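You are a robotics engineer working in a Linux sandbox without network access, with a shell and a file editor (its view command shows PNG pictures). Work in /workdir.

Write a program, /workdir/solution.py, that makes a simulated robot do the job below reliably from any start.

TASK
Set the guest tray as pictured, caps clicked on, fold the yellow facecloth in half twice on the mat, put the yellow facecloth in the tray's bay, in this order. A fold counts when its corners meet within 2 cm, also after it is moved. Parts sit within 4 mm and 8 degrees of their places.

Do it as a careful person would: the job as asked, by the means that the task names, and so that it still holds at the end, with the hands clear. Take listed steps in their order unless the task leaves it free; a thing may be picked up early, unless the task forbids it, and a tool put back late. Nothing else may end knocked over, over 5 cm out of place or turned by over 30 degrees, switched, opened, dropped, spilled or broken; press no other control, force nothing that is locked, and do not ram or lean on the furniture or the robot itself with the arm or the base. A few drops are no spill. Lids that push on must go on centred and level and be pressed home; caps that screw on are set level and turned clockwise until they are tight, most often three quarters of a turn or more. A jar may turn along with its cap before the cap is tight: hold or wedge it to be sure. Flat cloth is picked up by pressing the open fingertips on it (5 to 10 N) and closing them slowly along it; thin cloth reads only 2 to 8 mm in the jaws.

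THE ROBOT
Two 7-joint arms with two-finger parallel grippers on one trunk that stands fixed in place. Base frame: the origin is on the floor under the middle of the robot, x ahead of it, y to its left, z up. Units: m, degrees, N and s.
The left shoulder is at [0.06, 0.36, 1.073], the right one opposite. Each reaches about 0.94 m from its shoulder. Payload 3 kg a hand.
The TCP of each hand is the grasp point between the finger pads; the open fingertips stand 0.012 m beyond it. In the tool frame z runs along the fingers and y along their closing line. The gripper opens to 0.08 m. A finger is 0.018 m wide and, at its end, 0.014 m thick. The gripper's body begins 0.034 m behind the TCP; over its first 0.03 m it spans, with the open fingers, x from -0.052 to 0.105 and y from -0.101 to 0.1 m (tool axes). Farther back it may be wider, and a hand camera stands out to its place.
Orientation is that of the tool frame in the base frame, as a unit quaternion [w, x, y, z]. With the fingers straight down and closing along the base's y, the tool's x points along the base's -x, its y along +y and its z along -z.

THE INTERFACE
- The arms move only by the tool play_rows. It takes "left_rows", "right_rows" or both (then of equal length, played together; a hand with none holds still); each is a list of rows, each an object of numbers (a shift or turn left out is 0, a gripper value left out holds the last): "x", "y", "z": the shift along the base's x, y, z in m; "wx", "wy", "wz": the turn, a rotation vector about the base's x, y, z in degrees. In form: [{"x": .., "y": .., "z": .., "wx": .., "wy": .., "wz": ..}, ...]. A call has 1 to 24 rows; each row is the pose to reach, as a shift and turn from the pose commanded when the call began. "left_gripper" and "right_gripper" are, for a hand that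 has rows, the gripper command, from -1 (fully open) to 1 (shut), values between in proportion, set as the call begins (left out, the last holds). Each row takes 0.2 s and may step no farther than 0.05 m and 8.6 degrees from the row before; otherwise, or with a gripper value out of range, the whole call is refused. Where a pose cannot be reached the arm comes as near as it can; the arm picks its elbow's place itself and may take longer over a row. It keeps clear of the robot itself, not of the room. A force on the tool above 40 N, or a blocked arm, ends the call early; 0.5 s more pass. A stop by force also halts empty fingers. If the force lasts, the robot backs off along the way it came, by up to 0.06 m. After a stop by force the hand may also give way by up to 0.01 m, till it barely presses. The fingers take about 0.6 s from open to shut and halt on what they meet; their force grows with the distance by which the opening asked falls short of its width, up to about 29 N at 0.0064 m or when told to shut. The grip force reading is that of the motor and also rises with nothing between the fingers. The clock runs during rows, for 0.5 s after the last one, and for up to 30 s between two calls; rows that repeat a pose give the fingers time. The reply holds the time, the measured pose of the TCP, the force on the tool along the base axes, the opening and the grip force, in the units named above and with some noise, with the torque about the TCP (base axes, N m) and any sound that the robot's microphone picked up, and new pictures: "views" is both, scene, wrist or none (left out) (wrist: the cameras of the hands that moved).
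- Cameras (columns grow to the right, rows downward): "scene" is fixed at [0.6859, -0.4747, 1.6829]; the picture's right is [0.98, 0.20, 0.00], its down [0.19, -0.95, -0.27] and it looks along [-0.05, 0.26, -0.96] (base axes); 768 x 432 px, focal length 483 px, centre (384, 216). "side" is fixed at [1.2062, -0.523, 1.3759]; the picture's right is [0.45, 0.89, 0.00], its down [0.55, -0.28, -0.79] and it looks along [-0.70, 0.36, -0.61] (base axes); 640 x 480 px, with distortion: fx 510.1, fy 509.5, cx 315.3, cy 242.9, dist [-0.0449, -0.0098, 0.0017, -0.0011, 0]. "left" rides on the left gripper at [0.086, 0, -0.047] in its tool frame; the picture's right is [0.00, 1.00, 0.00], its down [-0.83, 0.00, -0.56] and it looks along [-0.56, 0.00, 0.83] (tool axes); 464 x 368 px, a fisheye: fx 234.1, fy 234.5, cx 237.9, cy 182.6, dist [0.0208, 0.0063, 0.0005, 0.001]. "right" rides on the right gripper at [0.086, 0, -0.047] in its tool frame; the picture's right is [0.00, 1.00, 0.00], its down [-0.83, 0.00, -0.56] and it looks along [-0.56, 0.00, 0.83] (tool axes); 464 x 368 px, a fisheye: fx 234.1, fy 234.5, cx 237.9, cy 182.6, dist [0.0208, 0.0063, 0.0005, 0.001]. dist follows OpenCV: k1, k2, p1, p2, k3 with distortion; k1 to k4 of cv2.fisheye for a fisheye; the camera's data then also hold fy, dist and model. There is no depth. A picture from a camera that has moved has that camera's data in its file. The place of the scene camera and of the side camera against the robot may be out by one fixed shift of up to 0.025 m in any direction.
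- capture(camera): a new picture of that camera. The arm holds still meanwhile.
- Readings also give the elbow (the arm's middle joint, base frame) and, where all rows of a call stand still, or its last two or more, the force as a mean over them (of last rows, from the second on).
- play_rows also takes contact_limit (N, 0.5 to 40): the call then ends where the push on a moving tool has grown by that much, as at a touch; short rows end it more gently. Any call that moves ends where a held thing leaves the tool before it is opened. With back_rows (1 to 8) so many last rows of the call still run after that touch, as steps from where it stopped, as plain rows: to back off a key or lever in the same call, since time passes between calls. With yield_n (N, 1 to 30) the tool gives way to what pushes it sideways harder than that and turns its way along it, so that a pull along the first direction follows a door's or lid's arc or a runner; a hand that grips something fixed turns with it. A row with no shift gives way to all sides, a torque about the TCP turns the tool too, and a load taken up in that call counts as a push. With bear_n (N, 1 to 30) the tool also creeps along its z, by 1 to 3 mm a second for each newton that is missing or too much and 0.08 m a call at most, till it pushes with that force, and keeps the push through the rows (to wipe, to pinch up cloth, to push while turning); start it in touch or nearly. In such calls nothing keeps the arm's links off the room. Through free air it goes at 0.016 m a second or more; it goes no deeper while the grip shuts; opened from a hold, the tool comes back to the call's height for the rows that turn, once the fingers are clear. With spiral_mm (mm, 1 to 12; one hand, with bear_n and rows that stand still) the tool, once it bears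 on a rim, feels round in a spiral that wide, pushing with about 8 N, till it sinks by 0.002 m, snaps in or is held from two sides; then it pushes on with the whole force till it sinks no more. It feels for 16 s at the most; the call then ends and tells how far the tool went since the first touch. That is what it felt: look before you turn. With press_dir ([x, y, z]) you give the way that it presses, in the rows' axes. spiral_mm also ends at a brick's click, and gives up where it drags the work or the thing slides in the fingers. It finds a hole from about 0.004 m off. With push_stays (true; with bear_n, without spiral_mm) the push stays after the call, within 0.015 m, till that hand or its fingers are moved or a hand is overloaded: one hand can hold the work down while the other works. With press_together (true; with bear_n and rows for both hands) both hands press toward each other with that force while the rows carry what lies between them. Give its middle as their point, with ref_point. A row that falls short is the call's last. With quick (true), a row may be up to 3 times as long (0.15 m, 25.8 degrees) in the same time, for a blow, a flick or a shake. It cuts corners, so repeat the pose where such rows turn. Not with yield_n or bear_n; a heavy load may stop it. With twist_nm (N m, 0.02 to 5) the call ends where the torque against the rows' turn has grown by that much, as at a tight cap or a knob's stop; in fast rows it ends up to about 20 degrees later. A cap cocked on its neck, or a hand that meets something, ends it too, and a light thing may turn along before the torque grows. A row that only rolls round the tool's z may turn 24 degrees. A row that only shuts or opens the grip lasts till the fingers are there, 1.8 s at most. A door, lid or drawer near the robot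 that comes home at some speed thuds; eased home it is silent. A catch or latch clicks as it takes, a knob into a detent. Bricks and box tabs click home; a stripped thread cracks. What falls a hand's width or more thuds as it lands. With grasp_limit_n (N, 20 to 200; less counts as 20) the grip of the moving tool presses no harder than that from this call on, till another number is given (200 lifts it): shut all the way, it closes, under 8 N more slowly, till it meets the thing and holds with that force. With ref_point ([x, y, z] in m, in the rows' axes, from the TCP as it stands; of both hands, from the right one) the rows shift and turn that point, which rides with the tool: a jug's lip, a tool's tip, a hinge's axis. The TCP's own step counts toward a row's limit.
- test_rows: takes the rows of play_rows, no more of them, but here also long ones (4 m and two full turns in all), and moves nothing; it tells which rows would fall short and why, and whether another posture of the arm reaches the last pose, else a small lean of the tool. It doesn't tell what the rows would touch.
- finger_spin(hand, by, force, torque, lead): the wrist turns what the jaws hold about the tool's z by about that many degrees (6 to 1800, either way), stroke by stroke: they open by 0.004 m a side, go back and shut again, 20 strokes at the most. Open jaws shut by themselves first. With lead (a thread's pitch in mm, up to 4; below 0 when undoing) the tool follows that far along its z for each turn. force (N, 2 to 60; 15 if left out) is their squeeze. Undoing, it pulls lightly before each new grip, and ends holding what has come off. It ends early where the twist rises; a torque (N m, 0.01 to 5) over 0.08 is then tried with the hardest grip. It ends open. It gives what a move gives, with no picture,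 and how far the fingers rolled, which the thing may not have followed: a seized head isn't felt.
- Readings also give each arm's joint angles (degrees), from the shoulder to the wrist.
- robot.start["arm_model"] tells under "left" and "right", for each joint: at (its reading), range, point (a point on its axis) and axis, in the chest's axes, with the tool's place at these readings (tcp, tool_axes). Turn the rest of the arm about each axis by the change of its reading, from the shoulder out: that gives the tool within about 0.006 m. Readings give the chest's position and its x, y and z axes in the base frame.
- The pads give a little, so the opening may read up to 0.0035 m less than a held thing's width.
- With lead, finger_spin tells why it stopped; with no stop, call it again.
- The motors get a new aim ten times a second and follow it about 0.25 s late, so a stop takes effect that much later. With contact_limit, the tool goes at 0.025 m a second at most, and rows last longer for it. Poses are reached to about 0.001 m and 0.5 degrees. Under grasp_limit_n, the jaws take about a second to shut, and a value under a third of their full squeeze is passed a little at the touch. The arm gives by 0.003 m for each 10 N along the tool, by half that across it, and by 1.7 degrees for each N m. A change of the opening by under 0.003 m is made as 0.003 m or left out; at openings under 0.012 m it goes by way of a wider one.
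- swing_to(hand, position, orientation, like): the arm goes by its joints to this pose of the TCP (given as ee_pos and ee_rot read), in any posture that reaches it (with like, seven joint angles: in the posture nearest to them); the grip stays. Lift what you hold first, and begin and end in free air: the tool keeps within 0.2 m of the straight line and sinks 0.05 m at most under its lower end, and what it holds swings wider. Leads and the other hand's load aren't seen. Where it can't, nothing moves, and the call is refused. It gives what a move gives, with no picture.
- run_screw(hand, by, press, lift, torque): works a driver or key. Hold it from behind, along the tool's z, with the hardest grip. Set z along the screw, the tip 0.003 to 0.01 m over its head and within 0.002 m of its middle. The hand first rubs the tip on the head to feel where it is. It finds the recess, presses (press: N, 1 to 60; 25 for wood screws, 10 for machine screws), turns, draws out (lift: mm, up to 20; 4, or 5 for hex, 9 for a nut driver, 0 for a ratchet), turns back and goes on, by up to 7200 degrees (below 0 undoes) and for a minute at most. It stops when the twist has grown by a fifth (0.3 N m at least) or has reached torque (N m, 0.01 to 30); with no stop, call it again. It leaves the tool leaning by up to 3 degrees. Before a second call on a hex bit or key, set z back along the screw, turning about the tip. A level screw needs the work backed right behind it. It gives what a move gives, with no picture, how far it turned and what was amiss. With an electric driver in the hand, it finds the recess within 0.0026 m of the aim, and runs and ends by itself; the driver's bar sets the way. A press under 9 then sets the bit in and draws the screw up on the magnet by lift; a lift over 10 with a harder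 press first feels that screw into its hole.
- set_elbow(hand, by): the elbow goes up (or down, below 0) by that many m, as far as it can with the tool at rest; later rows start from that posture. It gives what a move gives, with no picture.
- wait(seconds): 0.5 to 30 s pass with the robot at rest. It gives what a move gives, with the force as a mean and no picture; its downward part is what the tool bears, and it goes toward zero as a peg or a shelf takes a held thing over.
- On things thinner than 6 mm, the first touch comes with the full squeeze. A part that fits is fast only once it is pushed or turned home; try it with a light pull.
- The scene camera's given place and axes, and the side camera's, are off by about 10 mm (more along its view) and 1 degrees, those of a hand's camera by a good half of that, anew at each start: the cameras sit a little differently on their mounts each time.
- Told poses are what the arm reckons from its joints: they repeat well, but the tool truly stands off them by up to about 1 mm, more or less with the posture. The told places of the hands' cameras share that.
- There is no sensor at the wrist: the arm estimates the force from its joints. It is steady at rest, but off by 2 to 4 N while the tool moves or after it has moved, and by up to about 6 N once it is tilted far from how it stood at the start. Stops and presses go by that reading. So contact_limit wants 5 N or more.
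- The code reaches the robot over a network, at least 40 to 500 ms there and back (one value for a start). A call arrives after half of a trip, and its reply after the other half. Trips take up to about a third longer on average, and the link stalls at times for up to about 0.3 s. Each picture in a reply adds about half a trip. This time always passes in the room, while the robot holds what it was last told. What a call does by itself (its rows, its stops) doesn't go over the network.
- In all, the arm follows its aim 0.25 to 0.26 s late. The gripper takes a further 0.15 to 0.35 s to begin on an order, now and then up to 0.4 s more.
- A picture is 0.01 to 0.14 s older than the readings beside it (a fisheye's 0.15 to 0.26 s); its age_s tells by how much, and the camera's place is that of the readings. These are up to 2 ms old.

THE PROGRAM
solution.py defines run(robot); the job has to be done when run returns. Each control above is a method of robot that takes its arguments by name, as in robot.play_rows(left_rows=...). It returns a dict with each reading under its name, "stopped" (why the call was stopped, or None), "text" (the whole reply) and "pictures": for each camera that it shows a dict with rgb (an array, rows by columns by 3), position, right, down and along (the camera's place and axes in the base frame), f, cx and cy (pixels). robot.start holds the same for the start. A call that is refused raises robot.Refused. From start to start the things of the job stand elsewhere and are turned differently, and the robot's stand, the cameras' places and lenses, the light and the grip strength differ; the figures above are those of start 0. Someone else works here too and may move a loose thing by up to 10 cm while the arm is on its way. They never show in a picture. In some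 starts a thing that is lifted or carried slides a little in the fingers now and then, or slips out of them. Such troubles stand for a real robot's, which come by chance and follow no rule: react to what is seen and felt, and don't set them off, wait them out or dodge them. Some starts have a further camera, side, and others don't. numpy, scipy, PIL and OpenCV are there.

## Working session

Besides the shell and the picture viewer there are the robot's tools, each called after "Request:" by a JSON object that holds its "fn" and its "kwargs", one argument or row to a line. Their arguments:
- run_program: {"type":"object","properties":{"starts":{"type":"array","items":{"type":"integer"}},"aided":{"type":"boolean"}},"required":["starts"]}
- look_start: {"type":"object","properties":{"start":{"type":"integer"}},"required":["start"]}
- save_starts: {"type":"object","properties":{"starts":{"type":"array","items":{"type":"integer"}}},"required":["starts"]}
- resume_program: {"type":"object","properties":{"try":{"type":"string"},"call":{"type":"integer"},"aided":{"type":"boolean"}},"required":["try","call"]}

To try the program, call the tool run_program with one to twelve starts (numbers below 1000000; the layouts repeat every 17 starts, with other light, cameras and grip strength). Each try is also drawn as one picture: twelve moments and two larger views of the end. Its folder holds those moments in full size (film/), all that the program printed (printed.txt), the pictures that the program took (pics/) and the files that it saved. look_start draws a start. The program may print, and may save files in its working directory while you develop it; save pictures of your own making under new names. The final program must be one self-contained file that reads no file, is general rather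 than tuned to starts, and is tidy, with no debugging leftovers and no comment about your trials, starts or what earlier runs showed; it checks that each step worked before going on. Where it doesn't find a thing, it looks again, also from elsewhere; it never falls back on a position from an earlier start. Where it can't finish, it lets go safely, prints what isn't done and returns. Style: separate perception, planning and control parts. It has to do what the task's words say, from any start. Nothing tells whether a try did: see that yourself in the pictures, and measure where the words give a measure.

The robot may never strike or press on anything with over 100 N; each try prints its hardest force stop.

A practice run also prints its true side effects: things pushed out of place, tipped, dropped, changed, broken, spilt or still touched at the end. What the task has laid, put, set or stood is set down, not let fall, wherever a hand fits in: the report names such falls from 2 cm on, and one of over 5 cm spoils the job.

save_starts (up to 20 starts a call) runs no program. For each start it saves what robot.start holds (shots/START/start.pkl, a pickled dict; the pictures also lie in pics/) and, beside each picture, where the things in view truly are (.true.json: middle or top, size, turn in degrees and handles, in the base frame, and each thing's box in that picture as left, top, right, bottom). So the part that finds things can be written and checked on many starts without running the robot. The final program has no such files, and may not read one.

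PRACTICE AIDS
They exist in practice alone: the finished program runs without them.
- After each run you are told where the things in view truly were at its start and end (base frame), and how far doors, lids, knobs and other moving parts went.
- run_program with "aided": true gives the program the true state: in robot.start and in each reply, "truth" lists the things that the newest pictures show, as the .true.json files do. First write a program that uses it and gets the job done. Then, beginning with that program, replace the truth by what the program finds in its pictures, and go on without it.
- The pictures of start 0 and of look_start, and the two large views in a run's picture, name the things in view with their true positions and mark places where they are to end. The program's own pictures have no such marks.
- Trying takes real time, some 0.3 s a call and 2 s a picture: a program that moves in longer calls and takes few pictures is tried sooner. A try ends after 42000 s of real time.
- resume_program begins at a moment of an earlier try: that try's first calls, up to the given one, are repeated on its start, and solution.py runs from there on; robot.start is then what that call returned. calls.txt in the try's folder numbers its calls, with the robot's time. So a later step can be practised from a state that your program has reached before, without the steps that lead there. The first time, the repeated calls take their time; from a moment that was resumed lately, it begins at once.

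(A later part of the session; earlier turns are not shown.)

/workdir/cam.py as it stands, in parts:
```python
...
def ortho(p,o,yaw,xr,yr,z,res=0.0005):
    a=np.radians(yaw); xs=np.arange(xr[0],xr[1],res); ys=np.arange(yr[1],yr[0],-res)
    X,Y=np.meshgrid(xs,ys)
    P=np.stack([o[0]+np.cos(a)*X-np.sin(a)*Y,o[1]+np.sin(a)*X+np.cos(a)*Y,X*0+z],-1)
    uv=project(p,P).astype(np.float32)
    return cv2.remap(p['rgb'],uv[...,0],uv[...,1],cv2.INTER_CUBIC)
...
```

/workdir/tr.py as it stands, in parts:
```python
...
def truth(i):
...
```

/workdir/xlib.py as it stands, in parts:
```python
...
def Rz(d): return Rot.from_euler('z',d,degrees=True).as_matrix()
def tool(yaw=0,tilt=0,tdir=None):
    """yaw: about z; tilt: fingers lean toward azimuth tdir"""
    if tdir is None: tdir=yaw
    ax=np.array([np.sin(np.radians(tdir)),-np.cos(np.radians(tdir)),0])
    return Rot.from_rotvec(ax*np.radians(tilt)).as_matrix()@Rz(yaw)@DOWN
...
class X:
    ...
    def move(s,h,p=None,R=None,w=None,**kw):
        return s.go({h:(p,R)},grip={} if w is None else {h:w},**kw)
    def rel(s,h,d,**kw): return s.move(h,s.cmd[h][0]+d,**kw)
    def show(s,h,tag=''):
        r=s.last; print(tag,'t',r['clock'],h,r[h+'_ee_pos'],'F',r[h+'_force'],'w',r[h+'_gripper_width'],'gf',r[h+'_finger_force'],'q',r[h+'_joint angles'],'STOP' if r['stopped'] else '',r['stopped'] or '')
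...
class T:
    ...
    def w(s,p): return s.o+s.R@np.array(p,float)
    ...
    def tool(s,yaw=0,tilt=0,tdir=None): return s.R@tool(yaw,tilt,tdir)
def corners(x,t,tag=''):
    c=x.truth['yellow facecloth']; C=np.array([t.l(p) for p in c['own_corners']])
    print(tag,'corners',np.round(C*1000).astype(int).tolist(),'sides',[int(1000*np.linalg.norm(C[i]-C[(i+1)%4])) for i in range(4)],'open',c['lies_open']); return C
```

Request:
{"fn": "run_program", "kwargs": {
  "starts": [13,12,16,9],
  "aided": true
}}

```text
start 13: the program ran to its end; ended at 29 s after 12 calls; force stops 0; side effects: none; picture: runs/005_start13/film.png
truly, at the start (base frame, m): soap dish middle [0.866, -0.468, 0.749], turned -54.0 degrees; soap rest middle [0.823, -0.522, 0.746], turned -49.0 degrees; guest soap middle [0.726, -0.448, 0.749], turned 145.0 degrees; cotton pot middle [0.792, -0.395, 0.763], turned -139.0 degrees; pot lid middle [0.701, -0.333, 0.749], turned 101.0 degrees; shampoo bottle middle [0.646, -0.25, 0.78], turned -51.0 degrees; lotion bottle middle [0.798, -0.616, 0.78], turned 112.0 degrees; shower gel bottle middle [0.571, -0.292, 0.78], turned -10.0 degrees; bath oil bottle middle [0.496, -0.298, 0.78], turned -167.0 degrees; bottle cap middle [0.563, -0.361, 0.748], turned 44.0 degrees; bottle cap middle [0.611, -0.336, 0.748], turned 144.0 degrees; bottle cap middle [0.65, -0.446, 0.748], turned -52.0 degrees; bottle cap middle [0.63, -0.386, 0.748], turned -73.0 degrees; yellow facecloth middle [0.51, -0.086, 0.766], its own corners [[0.41, -0.091, 0.757], [0.492, -0.101, 0.746], [0.613, -0.194, 0.757], [0.423, -0.063, 0.765]], 30% lying open; mat top [0.531, -0.056, 0.743], turned -45.0 degrees; tray's bay top [0.778, -0.19, 0.748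], turned -45.0 degrees
truly, at the end (base frame, m): soap dish middle [0.866, -0.468, 0.749], turned -54.0 degrees; soap rest middle [0.823, -0.522, 0.746], turned -49.0 degrees; guest soap middle [0.726, -0.448, 0.749], turned 145.0 degrees; cotton pot middle [0.792, -0.395, 0.763], turned -139.0 degrees; pot lid middle [0.701, -0.333, 0.749], turned 101.0 degrees; shampoo bottle middle [0.646, -0.25, 0.78], turned -51.0 degrees; lotion bottle middle [0.798, -0.616, 0.78], turned 112.0 degrees; shower gel bottle middle [0.571, -0.292, 0.78], turned -10.0 degrees; bath oil bottle middle [0.496, -0.298, 0.78], turned -167.0 degrees; bottle cap middle [0.563, -0.361, 0.748], turned 44.0 degrees; bottle cap middle [0.611, -0.336, 0.748], turned 144.0 degrees; bottle cap middle [0.65, -0.446, 0.748], turned -52.0 degrees; bottle cap middle [0.63, -0.386, 0.748], turned -73.0 degrees; yellow facecloth middle [0.581, 0.03, 0.756], its own corners [[0.511, 0.128, 0.784], [0.515, -0.066, 0.746], [0.681, -0.069, 0.758], [0.552, 0.122, 0.797]], 42% lying open; mat top [0.531, -0.056, 0.743], turned -45.0 degrees; tray's bay top [0.778, -0.19, 0.748], turned -45.0 degrees
 corners [[-330, -190, 17], [-265, -139, 6], [-114, -120, 17], [-341, -161, 25]] sides [83, 153, 230, 31] open 0.3
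down t 3.6 left [0.4322, -0.0571, 0.7694] F [-1.0, 0.6, 1.1] w 0.04 gf 0.5 q [37.5, 33.3, 9.6, 123.1, -13.1, 24.5, 22.9]  
 corners [[-327, -188, 9], [-265, -139, 6], [-115, -120, 18], [-349, -155, 23]] sides [78, 152, 236, 42] open 0.3
shut t 6.5 left [0.4319, -0.0568, 0.7686] F [-1.6, 0.5, 0.2] w 0.0068 gf 15.1 q [37.5, 33.3, 9.5, 123.2, -13.1, 24.4, 22.9]  
 corners [[-342, -168, 6], [-265, -139, 6], [-119, -126, 22], [-355, -154, 32]] sides [82, 147, 238, 32] open 0.31
touch t 9.4 right [0.6027, -0.1769, 0.7595] F [0.2, 2.3, 2.5] w 0.04 gf 0.0 q [13.4, 35.7, 4.7, 119.9, -6.0, 24.6, -32.7] STOP stopped in row 1 (right hand): the force on the tool changed by as much as was asked; the commanded pose now lies on the row's line, as far along as the tool got
shut t 12.0 right [0.6017, -0.1753, 0.7594] F [-2.6, 4.2, 6.7] w 0.0032 gf 23.0 q [13.4, 35.7, 4.8, 119.9, -6.0, 24.6, -32.7]  
 corners [[-342, -168, 6], [-265, -139, 6], [-132, -125, 8], [-355, -154, 32]] sides [82, 133, 225, 32] open 0.29
 t 16.4 left [0.4318, 0.0147, 1.0698] F [-0.3, 0.3, -2.1] w 0.0065 gf 14.9 q [27.2, -6.8, 15.2, 126.4, 2.0, 60.4, -3.5]  
 t 16.4 right [0.5949, -0.1495, 1.0686] F [-0.1, 1.1, -1.1] w 0.0029 gf 23.1 q [14.5, 4.7, 7.2, 113.0, -0.8, 62.1, -22.8]  
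 corners [[-396, -117, 305], [-280, -71, 154], [-158, -112, 317], [-400, -100, 336]] sides [196, 208, 242, 35] open 0.22
 corners [[-398, 22, 11], [-274, -98, 6], [-158, 28, 18], [-399, 38, 39]] sides [173, 171, 242, 32] open 0.4
 corners [[-414, 36, 44], [-274, -98, 6], [-154, 17, 18], [-380, 61, 57]] sides [197, 166, 233, 43] open 0.42
89.62155866622925

start 12: the program ran to its end; ended at 31 s after 12 calls; force stops 0; side effects: none; picture: runs/005_start12/film.png
truly, at the start (base frame, m): soap dish middle [0.848, -0.473, 0.749], turned -42.0 degrees; soap rest middle [0.792, -0.531, 0.746], turned 59.0 degrees; guest soap middle [0.708, -0.455, 0.749], turned 44.0 degrees; cotton pot middle [0.795, -0.394, 0.763], turned -36.0 degrees; pot lid middle [0.654, -0.411, 0.749], turned -40.0 degrees; shampoo bottle middle [0.679, -0.277, 0.78], turned -71.0 degrees; lotion bottle middle [0.605, -0.356, 0.78], turned -52.0 degrees; shower gel bottle middle [0.738, -0.36, 0.78], turned -112.0 degrees; bath oil bottle middle [0.643, -0.227, 0.78], turned -51.0 degrees; bottle cap middle [0.73, -0.502, 0.748], turned 173.0 degrees; bottle cap middle [0.508, -0.288, 0.748], turned -154.0 degrees; bottle cap middle [0.604, -0.283, 0.748], turned -38.0 degrees; bottle cap middle [0.542, -0.322, 0.748], turned 73.0 degrees; yellow facecloth middle [0.553, -0.014, 0.765], its own corners [[0.454, -0.014, 0.753], [0.535, -0.028, 0.746], [0.646, -0.125, 0.749], [0.464, 0.011, 0.766]], 31% lying open; mat top [0.531, -0.056, 0.743], turned -45.0 degrees; tray's bay top [0.778, -0.19, 0.748], turned -45.0 degrees
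truly, at the end (base frame, m): soap dish middle [0.848, -0.473, 0.749], turned -42.0 degrees; soap rest middle [0.792, -0.531, 0.746], turned 59.0 degrees; guest soap middle [0.708, -0.455, 0.749], turned 44.0 degrees; cotton pot middle [0.795, -0.394, 0.763], turned -36.0 degrees; pot lid middle [0.654, -0.411, 0.749], turned -40.0 degrees; shampoo bottle middle [0.679, -0.277, 0.78], turned -71.0 degrees; lotion bottle middle [0.605, -0.356, 0.78], turned -52.0 degrees; shower gel bottle middle [0.738, -0.36, 0.78], turned -112.0 degrees; bath oil bottle middle [0.643, -0.227, 0.78], turned -51.0 degrees; bottle cap middle [0.73, -0.502, 0.748], turned 173.0 degrees; bottle cap middle [0.508, -0.288, 0.748], turned -154.0 degrees; bottle cap middle [0.604, -0.283, 0.748], turned -38.0 degrees; bottle cap middle [0.542, -0.322, 0.748], turned 73.0 degrees; yellow facecloth middle [0.552, -0.024, 0.749], its own corners [[0.366, -0.036, 0.746], [0.578, -0.148, 0.746], [0.728, -0.031, 0.75], [0.548, 0.135, 0.758]], 86% lying open; mat top [0.531, -0.056, 0.743], turned -45.0 degrees; tray's bay top [0.778, -0.19, 0.748], turned -45.0 degrees
 corners [[-354, -105, 13], [-286, -57, 6], [-139, -47, 9], [-364, -80, 26]] sides [82, 147, 227, 29] open 0.31
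down t 4.8 left [0.4731, 0.0167, 0.7703] F [1.6, 0.6, 0.3] w 0.04 gf 0.0 q [31.9, 30.7, 6.7, 127.8, -8.9, 22.0, 9.3]  
 corners [[-351, -106, 11], [-286, -57, 6], [-139, -49, 10], [-367, -78, 19]] sides [80, 147, 229, 33] open 0.3
shut t 6.9 left [0.4728, 0.0165, 0.7703] F [2.0, 0.6, -0.6] w 0.0041 gf 31.9 q [32.0, 30.6, 6.7, 127.9, -8.9, 21.9, 9.4]  
 corners [[-334, -120, 13], [-286, -57, 6], [-141, -51, 6], [-362, -71, 20]] sides [78, 145, 221, 56] open 0.32
touch t 10.6 right [0.6361, -0.108, 0.7598] F [-2.2, 0.4, 2.3] w 0.04 gf 0.3 q [15.7, 42.3, 7.9, 107.0, -10.1, 31.3, -23.1] STOP stopped in row 1 (right hand): the force on the tool changed by as much as was asked; the commanded pose now lies on the row's line, as far along as the tool got
shut t 13.4 right [0.6361, -0.1068, 0.7594] F [-2.6, 1.3, 6.0] w 0.0032 gf 31.8 q [15.7, 42.3, 7.9, 106.9, -10.1, 31.3, -23.1]  
 corners [[-333, -120, 16], [-286, -57, 6], [-158, -41, 4], [-361, -71, 20]] sides [78, 129, 205, 55] open 0.3
 t 17.9 left [0.4325, 0.0133, 1.071] F [9.1, -9.2, -2.2] w 0.0038 gf 32.0 q [29.0, -6.7, 13.6, 126.2, 1.8, 60.2, -3.3]  
 t 17.9 right [0.5904, -0.1445, 1.0686] F [-8.8, 9.1, -0.7] w 0.0035 gf 32.2 q [11.1, 4.6, 11.2, 113.2, -0.6, 62.6, -22.5]  
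 corners [[-398, -114, 93], [-162, -33, 104], [-164, -100, 313], [-389, -102, 320]] sides [249, 219, 224, 227] open 0.15
 corners [[-400, -182, 6], [-171, -112, 6], [-163, 40, 14], [-387, 37, 22]] sides [239, 152, 223, 220] open 0.74
 corners [[-400, -182, 6], [-171, -112, 6], [-148, 77, 10], [-392, 67, 18]] sides [239, 190, 244, 250] open 0.86
89.47921776771545

start 16: the program ran to its end; ended at 34 s after 12 calls; force stops 0; side effects: none; picture: runs/005_start16/film.png
truly, at the start (base frame, m): soap dish middle [0.841, -0.445, 0.749], turned -54.0 degrees; soap rest middle [0.773, -0.48, 0.746], turned -47.0 degrees; guest soap middle [0.714, -0.427, 0.749], turned 39.0 degrees; cotton pot middle [0.764, -0.367, 0.763], turned -56.0 degrees; pot lid middle [0.657, -0.335, 0.749], turned 127.0 degrees; shampoo bottle middle [0.665, -0.256, 0.78], turned -45.0 degrees; lotion bottle middle [0.714, -0.294, 0.78], turned -48.0 degrees; shower gel bottle middle [0.734, -0.539, 0.78], turned 77.0 degrees; bath oil bottle middle [0.599, -0.228, 0.78], turned -58.0 degrees; bottle cap middle [0.651, -0.409, 0.748], turned 38.0 degrees; bottle cap middle [0.607, -0.296, 0.748], turned 146.0 degrees; bottle cap middle [0.574, -0.341, 0.748], turned -127.0 degrees; bottle cap middle [0.447, -0.237, 0.748], turned -4.0 degrees; yellow facecloth middle [0.501, -0.046, 0.766], its own corners [[0.402, -0.074, 0.755], [0.486, -0.066, 0.746], [0.622, -0.131, 0.768], [0.41, -0.041, 0.766]], 30% lying open; mat top [0.531, -0.056, 0.743], turned -45.0 degrees; tray's bay top [0.778, -0.19, 0.748], turned -45.0 degrees
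truly, at the end (base frame, m): soap dish middle [0.841, -0.445, 0.749], turned -54.0 degrees; soap rest middle [0.773, -0.48, 0.746], turned -47.0 degrees; guest soap middle [0.714, -0.427, 0.749], turned 39.0 degrees; cotton pot middle [0.764, -0.367, 0.763], turned -56.0 degrees; pot lid middle [0.657, -0.335, 0.749], turned 127.0 degrees; shampoo bottle middle [0.665, -0.256, 0.78], turned -45.0 degrees; lotion bottle middle [0.714, -0.294, 0.78], turned -48.0 degrees; shower gel bottle middle [0.734, -0.539, 0.78], turned 77.0 degrees; bath oil bottle middle [0.599, -0.228, 0.78], turned -58.0 degrees; bottle cap middle [0.651, -0.409, 0.748], turned 38.0 degrees; bottle cap middle [0.607, -0.296, 0.748], turned 146.0 degrees; bottle cap middle [0.574, -0.341, 0.748], turned -127.0 degrees; bottle cap middle [0.447, -0.237, 0.748], turned -4.0 degrees; yellow facecloth middle [0.581, 0.023, 0.755], its own corners [[0.588, 0.142, 0.757], [0.521, -0.001, 0.746], [0.732, -0.033, 0.753], [0.579, 0.143, 0.745]], 44% lying open; mat top [0.531, -0.056, 0.743], turned -45.0 degrees; tray's bay top [0.778, -0.19, 0.748], turned -45.0 degrees
 corners [[-348, -184, 15], [-294, -119, 6], [-152, -69, 28], [-366, -155, 26]] sides [84, 152, 230, 35] open 0.3
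down t 5.2 left [0.4178, -0.0334, 0.7704] F [1.7, 0.4, 1.3] w 0.04 gf 0.0 q [37.3, 30.3, 8.9, 128.9, -12.1, 21.4, 33.3]  
 corners [[-345, -182, 12], [-294, -119, 6], [-153, -69, 29], [-372, -151, 23]] sides [81, 151, 234, 42] open 0.3
shut t 8.6 left [0.418, -0.0331, 0.77] F [1.4, 0.8, 2.6] w 0.0049 gf 25.4 q [37.4, 30.3, 8.8, 129.0, -12.2, 21.2, 33.4]  
 corners [[-352, -177, 6], [-294, -119, 6], [-152, -69, 26], [-375, -147, 30]] sides [81, 152, 236, 44] open 0.29
touch t 11.6 right [0.609, -0.1172, 0.7604] F [-1.1, 1.1, 0.9] w 0.04 gf 0.5 q [8.0, 39.9, 15.1, 113.2, -20.2, 29.5, -29.6] STOP stopped in row 1 (right hand): the force on the tool changed by as much as was asked; the commanded pose now lies on the row's line, as far along as the tool got
shut t 15.3 right [0.6078, -0.1155, 0.7596] F [-5.5, 2.7, 7.0] w 0.0039 gf 25.1 q [7.8, 40.1, 15.4, 113.1, -20.0, 29.6, -29.9]  
 corners [[-354, -177, 8], [-294, -119, 6], [-169, -73, 5], [-375, -148, 30]] sides [83, 133, 221, 42] open 0.29
 t 19.9 left [0.4327, 0.0144, 1.071] F [4.7, -4.3, -0.7] w 0.0045 gf 25.1 q [26.7, -6.9, 15.7, 126.3, 2.2, 60.3, -3.8]  
 t 19.9 right [0.5932, -0.1473, 1.068] F [-4.3, 5.0, -1.7] w 0.0038 gf 25.0 q [2.2, 5.0, 20.1, 113.2, -1.9, 62.2, -21.8]  
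 corners [[-395, -129, 295], [-311, -49, 165], [-160, -106, 313], [-389, -99, 333]] sides [173, 219, 230, 48] open 0.26
 corners [[-402, 14, 20], [-315, -48, 6], [-159, 33, 14], [-388, 39, 35]] sides [107, 176, 230, 31] open 0.33
 corners [[-369, 100, 17], [-315, -48, 6], [-144, 78, 13], [-376, 95, 5]] sides [158, 213, 233, 15] open 0.44
99.62233352661133

start 9: the program ran to its end; ended at 35 s after 12 calls; force stops 0; side effects: none; picture: runs/005_start9/film.png
truly, at the start (base frame, m): soap dish middle [0.819, -0.462, 0.749], turned -41.0 degrees; soap rest middle [0.785, -0.536, 0.746], turned -25.0 degrees; guest soap middle [0.726, -0.433, 0.749], turned 52.0 degrees; cotton pot middle [0.785, -0.378, 0.763], turned -48.0 degrees; pot lid middle [0.67, -0.383, 0.749], turned -51.0 degrees; shampoo bottle middle [0.653, -0.245, 0.78], turned -59.0 degrees; lotion bottle middle [0.612, -0.344, 0.78], turned -114.0 degrees; shower gel bottle middle [0.699, -0.278, 0.78], turned -42.0 degrees; bath oil bottle middle [0.658, -0.312, 0.78], turned -54.0 degrees; bottle cap middle [0.58, -0.289, 0.748], turned -26.0 degrees; bottle cap middle [0.523, -0.321, 0.748], turned -112.0 degrees; bottle cap middle [0.562, -0.364, 0.748], turned -154.0 degrees; bottle cap middle [0.683, -0.472, 0.748], turned 129.0 degrees; yellow facecloth middle [0.478, -0.055, 0.765], its own corners [[0.387, -0.092, 0.755], [0.467, -0.075, 0.746], [0.606, -0.125, 0.758], [0.385, -0.063, 0.759]], 32% lying open; mat top [0.531, -0.056, 0.743], turned -45.0 degrees; tray's bay top [0.778, -0.19, 0.748], turned -45.0 degrees
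truly, at the end (base frame, m): soap dish middle [0.819, -0.462, 0.749], turned -41.0 degrees; soap rest middle [0.785, -0.536, 0.746], turned -25.0 degrees; guest soap middle [0.726, -0.433, 0.749], turned 52.0 degrees; cotton pot middle [0.785, -0.378, 0.763], turned -48.0 degrees; pot lid middle [0.67, -0.383, 0.749], turned -51.0 degrees; shampoo bottle middle [0.653, -0.245, 0.78], turned -59.0 degrees; lotion bottle middle [0.612, -0.344, 0.78], turned -114.0 degrees; shower gel bottle middle [0.699, -0.278, 0.78], turned -42.0 degrees; bath oil bottle middle [0.658, -0.312, 0.78], turned -54.0 degrees; bottle cap middle [0.58, -0.289, 0.748], turned -26.0 degrees; bottle cap middle [0.523, -0.321, 0.748], turned -112.0 degrees; bottle cap middle [0.562, -0.364, 0.748], turned -154.0 degrees; bottle cap middle [0.683, -0.472, 0.748], turned 129.0 degrees; yellow facecloth middle [0.581, 0.029, 0.758], its own corners [[0.519, 0.09, 0.791], [0.505, -0.047, 0.746], [0.673, -0.067, 0.767], [0.542, 0.134, 0.799]], 39% lying open; mat top [0.531, -0.056, 0.743], turned -45.0 degrees; tray's bay top [0.778, -0.19, 0.748], turned -45.0 degrees
 corners [[-346, -207, 15], [-301, -139, 6], [-168, -76, 18], [-368, -188, 19]] sides [82, 148, 229, 29] open 0.32
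down t 4.5 left [0.3913, -0.0548, 0.7637] F [1.4, -0.2, 1.3] w 0.0401 gf 0.4 q [42.3, 31.1, 7.6, 128.8, -11.7, 20.6, 47.6]  
 corners [[-343, -209, 6], [-301, -139, 6], [-169, -80, 20], [-380, -192, 6]] sides [81, 145, 238, 40] open 0.32
shut t 7.3 left [0.3919, -0.0542, 0.7635] F [1.1, -0.2, 2.7] w 0.0065 gf 19.8 q [42.2, 31.2, 7.7, 128.6, -11.6, 21.0, 47.4]  
 corners [[-354, -205, 6], [-301, -139, 6], [-173, -88, 28], [-382, -187, 7]] sides [84, 139, 231, 33] open 0.3
touch t 10.4 right [0.5908, -0.1126, 0.7595] F [-0.1, -2.9, 3.7] w 0.0401 gf 0.1 q [2.0, 39.9, 21.5, 115.8, -28.2, 29.4, -17.0] STOP stopped in row 1 (right hand): the force on the tool changed by as much as was asked; the commanded pose now lies on the row's line, as far along as the tool got
shut t 13.3 right [0.5901, -0.1112, 0.7592] F [-0.6, -1.9, 5.8] w 0.0027 gf 36.2 q [2.0, 40.0, 21.5, 115.9, -28.1, 29.3, -17.0]  
 corners [[-354, -204, 9], [-301, -139, 6], [-183, -88, 19], [-383, -187, 8]] sides [84, 128, 222, 33] open 0.3
 t 17.7 left [0.4327, 0.0143, 1.0715] F [5.1, -5.8, -1.2] w 0.0054 gf 35.8 q [28.2, -6.5, 14.3, 125.8, 1.7, 61.1, -3.1]  
 t 17.7 right [0.5931, -0.1469, 1.068] F [-5.1, 2.5, 0.8] w 0.0027 gf 36.1 q [-8.2, 5.5, 30.8, 113.0, -2.9, 62.4, -21.1]  
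 corners [[-389, -126, 299], [-295, -60, 153], [-160, -112, 329], [-407, -101, 316]] sides [185, 227, 247, 34] open 0.22
 corners [[-386, 7, 20], [-296, -85, 6], [-160, 27, 31], [-405, 39, 18]] sides [129, 177, 246, 37] open 0.36
 corners [[-381, 15, 51], [-294, -92, 6], [-161, 13, 27], [-396, 62, 59]] sides [144, 170, 242, 50] open 0.39
103.67225217819214
```

```bash
cd /workdir; for r in runs/00[5-8]*; do echo $r; cut -c1-150 $r/printed.txt; done
```

```text
runs/005_start12
 corners [[-354, -105, 13], [-286, -57, 6], [-139, -47, 9], [-364, -80, 26]] sides [82, 147, 227, 29] open 0.31
down t 4.8 left [0.4731, 0.0167, 0.7703] F [1.6, 0.6, 0.3] w 0.04 gf 0.0 q [31.9, 30.7, 6.7, 127.8, -8.9, 22.0, 9.3]  
 corners [[-351, -106, 11], [-286, -57, 6], [-139, -49, 10], [-367, -78, 19]] sides [80, 147, 229, 33] open 0.3
shut t 6.9 left [0.4728, 0.0165, 0.7703] F [2.0, 0.6, -0.6] w 0.0041 gf 31.9 q [32.0, 30.6, 6.7, 127.9, -8.9, 21.9, 9.4]  
 corners [[-334, -120, 13], [-286, -57, 6], [-141, -51, 6], [-362, -71, 20]] sides [78, 145, 221, 56] open 0.32
touch t 10.6 right [0.6361, -0.108, 0.7598] F [-2.2, 0.4, 2.3] w 0.04 gf 0.3 q [15.7, 42.3, 7.9, 107.0, -10.1, 31.3, -23.1] STOP stopped in row 1 (rig
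shut t 13.4 right [0.6361, -0.1068, 0.7594] F [-2.6, 1.3, 6.0] w 0.0032 gf 31.8 q [15.7, 42.3, 7.9, 106.9, -10.1, 31.3, -23.1]  
 corners [[-333, -120, 16], [-286, -57, 6], [-158, -41, 4], [-361, -71, 20]] sides [78, 129, 205, 55] open 0.3
 t 17.9 left [0.4325, 0.0133, 1.071] F [9.1, -9.2, -2.2] w 0.0038 gf 32.0 q [29.0, -6.7, 13.6, 126.2, 1.8, 60.2, -3.3]  
 t 17.9 right [0.5904, -0.1445, 1.0686] F [-8.8, 9.1, -0.7] w 0.0035 gf 32.2 q [11.1, 4.6, 11.2, 113.2, -0.6, 62.6, -22.5]  
 corners [[-398, -114, 93], [-162, -33, 104], [-164, -100, 313], [-389, -102, 320]] sides [249, 219, 224, 227] open 0.15
 corners [[-400, -182, 6], [-171, -112, 6], [-163, 40, 14], [-387, 37, 22]] sides [239, 152, 223, 220] open 0.74
 corners [[-400, -182, 6], [-171, -112, 6], [-148, 77, 10], [-392, 67, 18]] sides [239, 190, 244, 250] open 0.86
89.47921776771545
runs/005_start13
 corners [[-330, -190, 17], [-265, -139, 6], [-114, -120, 17], [-341, -161, 25]] sides [83, 153, 230, 31] open 0.3
down t 3.6 left [0.4322, -0.0571, 0.7694] F [-1.0, 0.6, 1.1] w 0.04 gf 0.5 q [37.5, 33.3, 9.6, 123.1, -13.1, 24.5, 22.9]  
 corners [[-327, -188, 9], [-265, -139, 6], [-115, -120, 18], [-349, -155, 23]] sides [78, 152, 236, 42] open 0.3
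shut t 6.5 left [0.4319, -0.0568, 0.7686] F [-1.6, 0.5, 0.2] w 0.0068 gf 15.1 q [37.5, 33.3, 9.5, 123.2, -13.1, 24.4, 22.9]  
 corners [[-342, -168, 6], [-265, -139, 6], [-119, -126, 22], [-355, -154, 32]] sides [82, 147, 238, 32] open 0.31
touch t 9.4 right [0.6027, -0.1769, 0.7595] F [0.2, 2.3, 2.5] w 0.04 gf 0.0 q [13.4, 35.7, 4.7, 119.9, -6.0, 24.6, -32.7] STOP stopped in row 1 (right
shut t 12.0 right [0.6017, -0.1753, 0.7594] F [-2.6, 4.2, 6.7] w 0.0032 gf 23.0 q [13.4, 35.7, 4.8, 119.9, -6.0, 24.6, -32.7]  
 corners [[-342, -168, 6], [-265, -139, 6], [-132, -125, 8], [-355, -154, 32]] sides [82, 133, 225, 32] open 0.29
 t 16.4 left [0.4318, 0.0147, 1.0698] F [-0.3, 0.3, -2.1] w 0.0065 gf 14.9 q [27.2, -6.8, 15.2, 126.4, 2.0, 60.4, -3.5]  
 t 16.4 right [0.5949, -0.1495, 1.0686] F [-0.1, 1.1, -1.1] w 0.0029 gf 23.1 q [14.5, 4.7, 7.2, 113.0, -0.8, 62.1, -22.8]  
 corners [[-396, -117, 305], [-280, -71, 154], [-158, -112, 317], [-400, -100, 336]] sides [196, 208, 242, 35] open 0.22
 corners [[-398, 22, 11], [-274, -98, 6], [-158, 28, 18], [-399, 38, 39]] sides [173, 171, 242, 32] open 0.4
 corners [[-414, 36, 44], [-274, -98, 6], [-154, 17, 18], [-380, 61, 57]] sides [197, 166, 233, 43] open 0.42
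89.62155866622925
runs/005_start16
 corners [[-348, -184, 15], [-294, -119, 6], [-152, -69, 28], [-366, -155, 26]] sides [84, 152, 230, 35] open 0.3
down t 5.2 left [0.4178, -0.0334, 0.7704] F [1.7, 0.4, 1.3] w 0.04 gf 0.0 q [37.3, 30.3, 8.9, 128.9, -12.1, 21.4, 33.3]  
 corners [[-345, -182, 12], [-294, -119, 6], [-153, -69, 29], [-372, -151, 23]] sides [81, 151, 234, 42] open 0.3
shut t 8.6 left [0.418, -0.0331, 0.77] F [1.4, 0.8, 2.6] w 0.0049 gf 25.4 q [37.4, 30.3, 8.8, 129.0, -12.2, 21.2, 33.4]  
 corners [[-352, -177, 6], [-294, -119, 6], [-152, -69, 26], [-375, -147, 30]] sides [81, 152, 236, 44] open 0.29
touch t 11.6 right [0.609, -0.1172, 0.7604] F [-1.1, 1.1, 0.9] w 0.04 gf 0.5 q [8.0, 39.9, 15.1, 113.2, -20.2, 29.5, -29.6] STOP stopped in row 1 (rig
shut t 15.3 right [0.6078, -0.1155, 0.7596] F [-5.5, 2.7, 7.0] w 0.0039 gf 25.1 q [7.8, 40.1, 15.4, 113.1, -20.0, 29.6, -29.9]  
 corners [[-354, -177, 8], [-294, -119, 6], [-169, -73, 5], [-375, -148, 30]] sides [83, 133, 221, 42] open 0.29
 t 19.9 left [0.4327, 0.0144, 1.071] F [4.7, -4.3, -0.7] w 0.0045 gf 25.1 q [26.7, -6.9, 15.7, 126.3, 2.2, 60.3, -3.8]  
 t 19.9 right [0.5932, -0.1473, 1.068] F [-4.3, 5.0, -1.7] w 0.0038 gf 25.0 q [2.2, 5.0, 20.1, 113.2, -1.9, 62.2, -21.8]  
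 corners [[-395, -129, 295], [-311, -49, 165], [-160, -106, 313], [-389, -99, 333]] sides [173, 219, 230, 48] open 0.26
 corners [[-402, 14, 20], [-315, -48, 6], [-159, 33, 14], [-388, 39, 35]] sides [107, 176, 230, 31] open 0.33
 corners [[-369, 100, 17], [-315, -48, 6], [-144, 78, 13], [-376, 95, 5]] sides [158, 213, 233, 15] open 0.44
99.62233352661133
runs/005_start9
 corners [[-346, -207, 15], [-301, -139, 6], [-168, -76, 18], [-368, -188, 19]] sides [82, 148, 229, 29] open 0.32
down t 4.5 left [0.3913, -0.0548, 0.7637] F [1.4, -0.2, 1.3] w 0.0401 gf 0.4 q [42.3, 31.1, 7.6, 128.8, -11.7, 20.6, 47.6]  
 corners [[-343, -209, 6], [-301, -139, 6], [-169, -80, 20], [-380, -192, 6]] sides [81, 145, 238, 40] open 0.32
shut t 7.3 left [0.3919, -0.0542, 0.7635] F [1.1, -0.2, 2.7] w 0.0065 gf 19.8 q [42.2, 31.2, 7.7, 128.6, -11.6, 21.0, 47.4]  
 corners [[-354, -205, 6], [-301, -139, 6], [-173, -88, 28], [-382, -187, 7]] sides [84, 139, 231, 33] open 0.3
touch t 10.4 right [0.5908, -0.1126, 0.7595] F [-0.1, -2.9, 3.7] w 0.0401 gf 0.1 q [2.0, 39.9, 21.5, 115.8, -28.2, 29.4, -17.0] STOP stopped in row 1 
shut t 13.3 right [0.5901, -0.1112, 0.7592] F [-0.6, -1.9, 5.8] w 0.0027 gf 36.2 q [2.0, 40.0, 21.5, 115.9, -28.1, 29.3, -17.0]  
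 corners [[-354, -204, 9], [-301, -139, 6], [-183, -88, 19], [-383, -187, 8]] sides [84, 128, 222, 33] open 0.3
 t 17.7 left [0.4327, 0.0143, 1.0715] F [5.1, -5.8, -1.2] w 0.0054 gf 35.8 q [28.2, -6.5, 14.3, 125.8, 1.7, 61.1, -3.1]  
 t 17.7 right [0.5931, -0.1469, 1.068] F [-5.1, 2.5, 0.8] w 0.0027 gf 36.1 q [-8.2, 5.5, 30.8, 113.0, -2.9, 62.4, -21.1]  
 corners [[-389, -126, 299], [-295, -60, 153], [-160, -112, 329], [-407, -101, 316]] sides [185, 227, 247, 34] open 0.22
 corners [[-386, 7, 20], [-296, -85, 6], [-160, 27, 31], [-405, 39, 18]] sides [129, 177, 246, 37] open 0.36
 corners [[-381, 15, 51], [-294, -92, 6], [-161, 13, 27], [-396, 62, 59]] sides [144, 170, 242, 50] open 0.39
103.67225217819214
```

```bash
cd /workdir; cat >> xlib.py <<'E'
import builtins,cv2
def log(*a):
    with open('log.txt','a') as f: builtins.print(*a,file=f)
print=log
from cam import ortho
def top(x,t,h,name,yaw=0):
    "look down on the mat"
    R=t.tool(yaw,-20); cam=t.w([-0.27,-0.08,0.36])-t.R@Rz(yaw)@np.array([0.36*np.tan(np.radians(14)),0,0])
    r=x.move(h,cam-R@np.array([0.086,0,-0.047]),R,w=0.08,hold=2,views='wrist')
    xr=(-.48,-.06);yr=(-.29,.13);res=.001
    im=ortho(r['pictures'][h],t.o,t.yaw,xr,yr,0.75,res).copy()
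    C=corners(x,t,name)
    for k,c in enumerate(C): cv2.putText(im,str(k),(int((c[0]-xr[0])/res)-4,int((yr[1]-c[1])/res)+4),0,.45,(255,0,0),1)
    cv2.imwrite(name+'.png',im[:,:,::-1]); pickle.dump((r['pictures'][h],t.o,t.yaw,C),open(name+'.pkl','wb'))
    return C
def wrap(a,c,per=180): return (a-c+per/2)%per-per/2+c
def pinch(x,t,h,p,yaw,w=0.04):
    R=t.tool(yaw)
    x.move(h,t.w([p[0],p[1],0.1]),R,w=w)
    x.move(h,t.w([p[0],p[1],0.035]))
    x.move(h,t.w([p[0],p[1],0.008]),contact_limit=6)
    x.move(h,w=0.0,bear_n=6,hold=6); log('pinch',h,x.last[h+'_gripper_width'],x.last[h+'_ee_pos'][2])
E
cat > solution.py <<'E'
import sys,os; sys.path.insert(0,'/workdir')
from xlib import *
def run(robot):
    x=X(robot); t=T(x); h='right'
    x.move('left',np.array([0.3,0.4,1.1]))
    C=top(x,t,h,'top0')
    k=2; mid=np.array([-0.27,-0.08,0]); d=np.array([0.7,-0.7,0])
    for it in range(4):
        u=C[(k+1)%4]-C[k]; v=C[k-1]-C[k]; b=u/np.linalg.norm(u)+v/np.linalg.norm(v); b[2]=0; b/=np.linalg.norm(b)
        if it==0: b=Rz(-30)@(u/np.linalg.norm(u))
        yaw=wrap(np.degrees(np.arctan2(b[1],b[0]))+90,20)
        pinch(x,t,h,C[k]+0.017*b,yaw)
        x.move(h,t.w(mid+[0,0,0.42]),t.tool(wrap(np.degrees(np.arctan2(d[1],d[0]))+90,20)),step=0.03,hold=3,views='wrist'); corners(x,t,'hang')
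        robot.play_rows(right_rows=[{'z':z} for z in (0.06,0.06,-0.04,-0.04)*3+(0,0,0,0,0,0)],quick=True)
        x.move(h,hold=3,views='wrist'); corners(x,t,'shaken')
        x.move(h,t.w(mid-0.15*d+[0,0,0.37]),step=0.03,hold=3)
        x.move(h,t.w(mid+0.15*d+[0,0,0.03]),step=0.02,hold=1)
        x.move(h,w=0.04,hold=3); x.rel(h,t.R@(0.02*d)+[0,0,0.05])
        C=top(x,t,h,'top%d'%(it+1))
        k=(k+2)%4
E
```

```text
(no output)
```

Request:
{"fn": "run_program", "kwargs": {
  "starts": [5,2],
  "aided": true
}}

```text
start 5: the program ran to its end; ended at 147 s after 50 calls; force stops 0; side effects: none; picture: runs/006_start5/film.png
truly, at the start (base frame, m): soap dish middle [0.928, -0.237, 0.749], turned -3.0 degrees; soap rest middle [0.92, -0.325, 0.746], turned 112.0 degrees; guest soap middle [0.816, -0.331, 0.749], turned -179.0 degrees; cotton pot middle [0.828, -0.22, 0.763], turned 13.0 degrees; pot lid middle [0.749, -0.285, 0.749], turned -1.0 degrees; shampoo bottle middle [0.607, -0.262, 0.78], turned 10.0 degrees; lotion bottle middle [0.689, -0.276, 0.78], turned -13.0 degrees; shower gel bottle middle [0.701, -0.213, 0.78], turned -26.0 degrees; bath oil bottle middle [0.61, -0.33, 0.78], turned -73.0 degrees; bottle cap middle [0.736, -0.353, 0.748], turned -131.0 degrees; bottle cap middle [0.667, -0.353, 0.748], turned 30.0 degrees; bottle cap middle [0.626, -0.204, 0.748], turned 24.0 degrees; bottle cap middle [0.816, -0.281, 0.748], turned -102.0 degrees; yellow facecloth middle [0.401, -0.178, 0.767], its own corners [[0.374, -0.273, 0.752], [0.408, -0.199, 0.746], [0.527, -0.147, 0.783], [0.346, -0.246, 0.758]], 28% lying open; mat top [0.415, -0.164, 0.743], turned 0.0 degrees; tray's bay top [0.685, -0.084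, 0.748], turned 0.0 degrees
truly, at the end (base frame, m): soap dish middle [0.928, -0.237, 0.749], turned -3.0 degrees; soap rest middle [0.92, -0.325, 0.746], turned 112.0 degrees; guest soap middle [0.816, -0.331, 0.749], turned -179.0 degrees; cotton pot middle [0.828, -0.22, 0.763], turned 13.0 degrees; pot lid middle [0.749, -0.285, 0.749], turned -1.0 degrees; shampoo bottle middle [0.607, -0.262, 0.78], turned 10.0 degrees; lotion bottle middle [0.689, -0.276, 0.78], turned -13.0 degrees; shower gel bottle middle [0.701, -0.213, 0.78], turned -26.0 degrees; bath oil bottle middle [0.61, -0.33, 0.78], turned -73.0 degrees; bottle cap middle [0.736, -0.353, 0.748], turned -131.0 degrees; bottle cap middle [0.667, -0.353, 0.748], turned 30.0 degrees; bottle cap middle [0.626, -0.204, 0.748], turned 24.0 degrees; bottle cap middle [0.816, -0.281, 0.748], turned -102.0 degrees; yellow facecloth middle [0.458, -0.244, 0.76], its own corners [[0.425, -0.214, 0.746], [0.4, -0.301, 0.746], [0.476, -0.232, 0.746], [0.402, -0.144, 0.747]], 35% lying open; mat top [0.415, -0.164, 0.743], turned 0.0 degrees; tray's bay top [0.685, -0.084, 0.748], turned 0.0 degrees

start 2: the program ran to its end; ended at 142 s after 50 calls; force stops 0; side effects: none; picture: runs/006_start2/film.png
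truly, at the start (base frame, m): soap dish middle [0.933, -0.212, 0.749], turned 1.0 degrees; soap rest middle [0.923, -0.331, 0.746], turned 133.0 degrees; guest soap middle [0.846, -0.291, 0.749], turned 87.0 degrees; cotton pot middle [0.83, -0.217, 0.763], turned -48.0 degrees; pot lid middle [0.756, -0.333, 0.749], turned 65.0 degrees; shampoo bottle middle [0.698, -0.212, 0.78], turned -1.0 degrees; lotion bottle middle [0.731, -0.265, 0.78], turned 115.0 degrees; shower gel bottle middle [0.746, -0.214, 0.78], turned -3.0 degrees; bath oil bottle middle [0.61, -0.211, 0.78], turned 8.0 degrees; bottle cap middle [0.602, -0.348, 0.748], turned 26.0 degrees; bottle cap middle [0.696, -0.342, 0.748], turned -13.0 degrees; bottle cap middle [0.63, -0.276, 0.748], turned 36.0 degrees; bottle cap middle [0.682, -0.286, 0.748], turned 125.0 degrees; yellow facecloth middle [0.457, -0.126, 0.766], its own corners [[0.394, -0.201, 0.753], [0.457, -0.144, 0.746], [0.599, -0.134, 0.766], [0.376, -0.173, 0.761]], 31% lying open; mat top [0.415, -0.164, 0.743], turned 0.0 degrees; tray's bay top [0.685, -0.084, 0.748], turned 0.0 degrees
truly, at the end (base frame, m): soap dish middle [0.933, -0.212, 0.749], turned 1.0 degrees; soap rest middle [0.923, -0.331, 0.746], turned 133.0 degrees; guest soap middle [0.846, -0.291, 0.749], turned 87.0 degrees; cotton pot middle [0.83, -0.217, 0.763], turned -48.0 degrees; pot lid middle [0.756, -0.333, 0.749], turned 65.0 degrees; shampoo bottle middle [0.698, -0.212, 0.78], turned -1.0 degrees; lotion bottle middle [0.731, -0.265, 0.78], turned 115.0 degrees; shower gel bottle middle [0.746, -0.214, 0.78], turned -3.0 degrees; bath oil bottle middle [0.61, -0.211, 0.78], turned 8.0 degrees; bottle cap middle [0.602, -0.348, 0.748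], turned 26.0 degrees; bottle cap middle [0.696, -0.342, 0.748], turned -13.0 degrees; bottle cap middle [0.63, -0.276, 0.748], turned 36.0 degrees; bottle cap middle [0.682, -0.286, 0.748], turned 125.0 degrees; yellow facecloth middle [0.479, -0.189, 0.754], its own corners [[0.566, -0.298, 0.755], [0.427, -0.174, 0.746], [0.359, -0.175, 0.746], [0.466, -0.221, 0.755]], 48% lying open; mat top [0.415, -0.164, 0.743], turned 0.0 degrees; tray's bay top [0.685, -0.084, 0.748], turned 0.0 degrees
```

```bash
cd /workdir; cat > mont.py <<'E'
import sys,glob,cv2,numpy as np,os
# usage: mont.py run[_start] pattern[,pattern] cols width
a=sys.argv[1].split('_'); runs=sorted(glob.glob(f'runs/{int(a[0]):03d}_start'+(a[1] if len(a)>1 else '*')))
fs=[]
for run in runs:
  for p in sys.argv[2].split(','):
    fs+=sorted(glob.glob(f'{run}/pics/{p}.png') or glob.glob(f'{run}/{p}.png') or glob.glob(f'{run}/{p}.jpg'))
cols=int(sys.argv[3]) if len(sys.argv)>3 else 4; W=int(sys.argv[4]) if len(sys.argv)>4 else 380
ims=[]
for f in fs:
    im=cv2.imread(f); s=W/im.shape[1]; im=cv2.resize(im,None,fx=s,fy=s,interpolation=cv2.INTER_AREA if s<1 else cv2.INTER_CUBIC)[:,:W]
    n=f.split('/')[1].split('start')[1]+':'+os.path.basename(f)[:-4]
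    cv2.putText(im,n,(4,14),0,.45,(0,0,0),3);cv2.putText(im,n,(4,14),0,.45,(0,255,255),1); ims.append(im)
rows=[]
for i in range(0,len(ims),cols):
    r=ims[i:i+cols]; H=max(x.shape[0] for x in r); row=np.zeros((H,W*cols,3),np.uint8)
    for j,x in enumerate(r): row[:x.shape[0],j*W:j*W+x.shape[1]]=x
    rows.append(row)
cv2.imwrite('v/a.png',np.vstack(rows)); print(len(fs))
E
for r in runs/006*; do echo $r; sed 's/, /,/g' $r/log.txt; done; python3 mont.py 6 'top*' 5 300
```

```text
runs/006_start2
top0 corners [[-291,-117,13],[-228,-60,6],[-86,-50,26],[-309,-89,21]] sides [85,143,226,34] open 0.31
pinch right 0.0022 0.7738
hang corners [[-269,-129,46],[-300,-45,167],[-270,-80,411],[-268,-148,173]] sides [150,248,247,128] open 0.15
shaken corners [[-275,-118,43],[-312,-25,171],[-270,-80,410],[-253,-139,172]] sides [162,248,245,132] open 0.14
top1 corners [[-363,-22,7],[-267,20,16],[-159,-186,18],[-312,-68,6]] sides [105,232,193,68] open 0.48
pinch right 0.004 0.7657
hang corners [[-282,-48,304],[-260,-55,148],[-284,-121,170],[-295,-63,305]] sides [157,73,147,19] open 0.16
shaken corners [[-284,-52,303],[-253,-59,147],[-288,-127,170],[-297,-62,305]] sides [159,79,150,16] open 0.16
top2 corners [[-223,-96,25],[-339,-42,6],[-326,-89,6],[-238,-112,26]] sides [129,48,93,21] open 0.38
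pinch right 0.0074 0.7604
hang corners [[-270,-22,230],[-297,-107,380],[-273,-83,387],[-183,-124,222]] sides [174,34,192,134] open 0.17
shaken corners [[-274,-27,229],[-298,-107,380],[-274,-83,387],[-194,-127,219]] sides [172,34,191,128] open 0.16
top3 corners [[-256,-25,29],[-210,-205,6],[-174,-191,6],[-230,-115,10]] sides [187,38,94,95] open 0.34
pinch right 0.0047 0.7634
hang corners [[-269,-78,405],[-262,-121,203],[-288,-134,166],[-282,-57,323]] sides [206,47,174,85] open 0.16
shaken corners [[-269,-77,405],[-264,-118,203],[-294,-129,165],[-279,-57,323]] sides [206,49,174,84] open 0.15
top4 corners [[-119,-214,15],[-258,-90,6],[-326,-91,6],[-219,-137,15]] sides [186,68,116,126] open 0.48
runs/006_start5
top0 corners [[-311,-189,12],[-277,-115,6],[-158,-63,43],[-339,-162,18]] sides [81,135,207,39] open 0.28
pinch right 0.0038 0.7588
hang corners [[-292,-103,78],[-221,8,207],[-270,-82,405],[-296,-94,182]] sides [184,222,224,104] open 0.12
shaken corners [[-284,-115,77],[-252,17,208],[-270,-82,405],[-287,-98,182]] sides [188,221,224,106] open 0.12
top1 corners [[-373,-28,6],[-186,-57,9],[-159,-194,6],[-337,-50,32]] sides [189,139,230,49] open 0.41
pinch right 0.0035 0.7637
hang corners [[-270,-65,355],[-340,-64,201],[-231,-104,126],[-228,-54,226]] sides [169,138,111,136] open 0.14
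shaken corners [[-269,-64,356],[-332,-82,197],[-231,-101,126],[-225,-57,227]] sides [171,124,110,136] open 0.14
top2 corners [[-184,-121,13],[-347,-89,8],[-299,-40,9],[-253,-32,6]] sides [166,68,46,112] open 0.35
pinch right 0.0047 0.7693
hang corners [[-251,-61,284],[-343,-104,178],[-335,-86,402],[-236,-32,397]] sides [146,224,112,117] open 0.13
shaken corners [[-250,-66,284],[-348,-90,177],[-335,-83,403],[-237,-31,398]] sides [147,226,111,119] open 0.14
top3 corners [[-212,-111,12],[-351,-65,14],[-215,-252,17],[-117,-145,8]] sides [146,231,145,100] open 0.36
pinch right 0.0071 0.7695
hang corners [[-272,-129,217],[-333,-124,310],[-240,-81,294],[-258,-74,197]] sides [111,103,98,60] open 0.15
shaken corners [[-263,-127,218],[-335,-123,311],[-243,-85,294],[-262,-74,197]] sides [117,100,99,57] open 0.13
top4 corners [[-260,-130,6],[-285,-217,6],[-209,-148,6],[-283,-60,7]] sides [90,102,114,73] open 0.35
10
```

View /workdir/v/a.png

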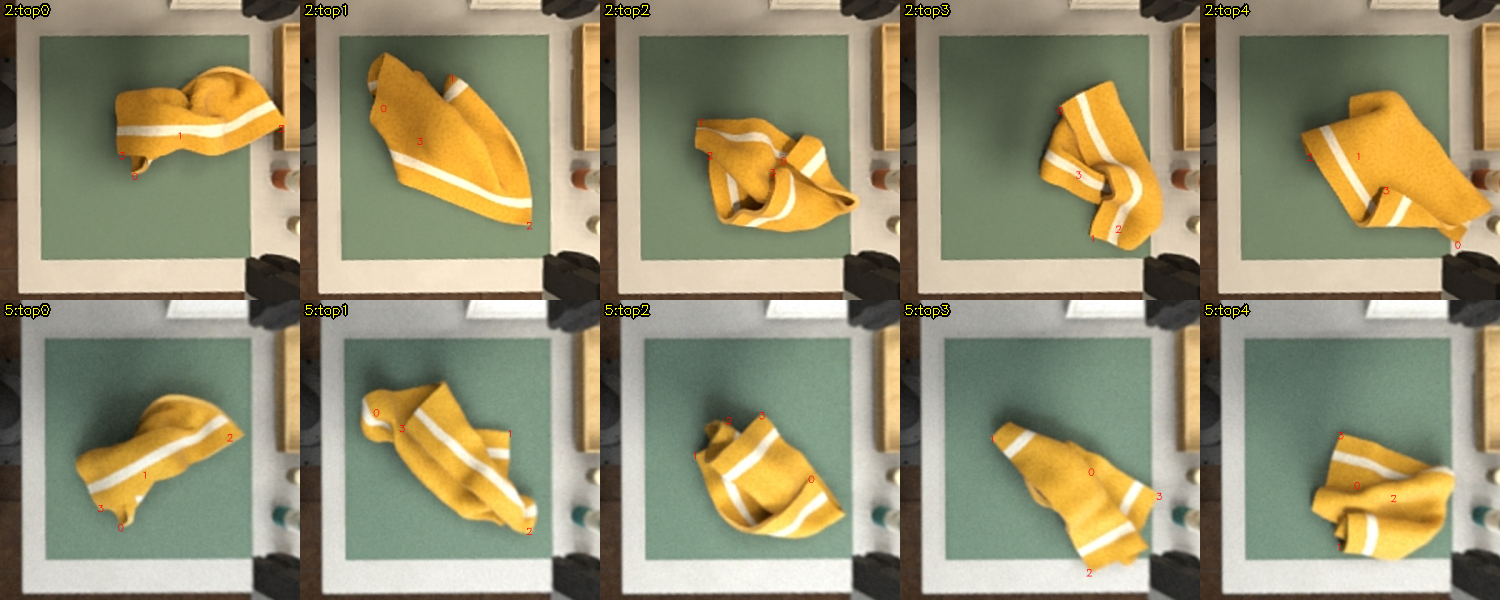

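```bash
cd /workdir; cat > solution.py <<'E'
import sys,os; sys.path.insert(0,'/workdir')
from xlib import *
def run(robot):
    x=X(robot); t=T(x); h='right'
    x.move('left',np.array([0.3,0.4,1.1]))
    C=top(x,t,h,'top0')
    e=C[2]-C[3]; e[2]=0; e/=np.linalg.norm(e); n=np.array([-e[1],e[0],0]); a=np.degrees(np.arctan2(e[1],e[0]))
    p=C[3]+0.1*e+0.038*n
    x.move(h,t.w([p[0]-0.06,p[1]-0.03,0.075]),t.tool(a+90),views='wrist')
    x.move(h,t.w([p[0]-0.1,p[1]-0.02,0.075]),t.tool(a),views='wrist')
    x.move(h,t.w([p[0],p[1],0.1]),t.tool(a),views='wrist')
    x.move(h,t.w([p[0],p[1],0.018])); x.show(h)
    x.move(h,w=0.012,hold=5,views='wrist'); x.show(h)
    x.rel(h,[0,0,0.04],step=0.02); corners(x,t)
    x.move(h,t.w([-0.31,-0.19,0.058]),t.tool(0),step=0.02,views='wrist'); corners(x,t)
    x.move(h,t.w([-0.31,-0.19,0.02]),step=0.02)
    x.move(h,w=0.08,hold=4); x.rel(h,[0,0,0.1])
    C=top(x,t,h,'top1')
    x.move(h,t.w([-0.087,0.02,0.13]),t.tool(90),w=0.03)
    x.move(h,t.w([-0.087,0.02,0.024]))
    x.move(h,w=0,hold=4); x.show(h)
    x.rel(h,[0,0,0.008],step=0.004); x.show(h)
    x.move(h,t.w([-0.3,0.02,0.032]),step=0.02,contact_limit=20); x.show(h)
    x.move(h,t.w([-0.44,0.02,0.027]),step=0.02,views='wrist'); x.show(h)
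    x.move(h,w=0.03,hold=3); x.rel(h,[0,0,0.1])
    C=top(x,t,h,'top2'); log(x.truth['mat'],x.truth["tray's bay"])
    x.move(h,t.w([-0.44,0.02,0.13]),t.tool(90),w=0.03)
    x.move(h,t.w([-0.44,0.02,0.027]))
    x.move(h,w=0,hold=4); x.show(h)
    x.move(h,t.w([-0.087,0.02,0.027]),step=0.02); x.show(h)
    x.move(h,t.w([-0.087,0.02,0.024]),step=0.02); x.show(h)
    x.move(h,w=0.03,hold=3); x.rel(h,[0,0,0.1])
    C=top(x,t,h,'top3'); log(x.truth['mat'],x.truth["tray's bay"])
E
sed -i 's/print(tag,.t./log(tag,"t"/' xlib.py; grep -n "def show" -A1 xlib.py
```

```text
51:    def show(s,h,tag=''):
52-        r=s.last; log(tag,"t",r['clock'],h,r[h+'_ee_pos'],'F',r[h+'_force'],'w',r[h+'_gripper_width'],'gf',r[h+'_finger_force'],'q',r[h+'_joint angles'],'STOP' if r['stopped'] else '',r['stopped'] or '')
```

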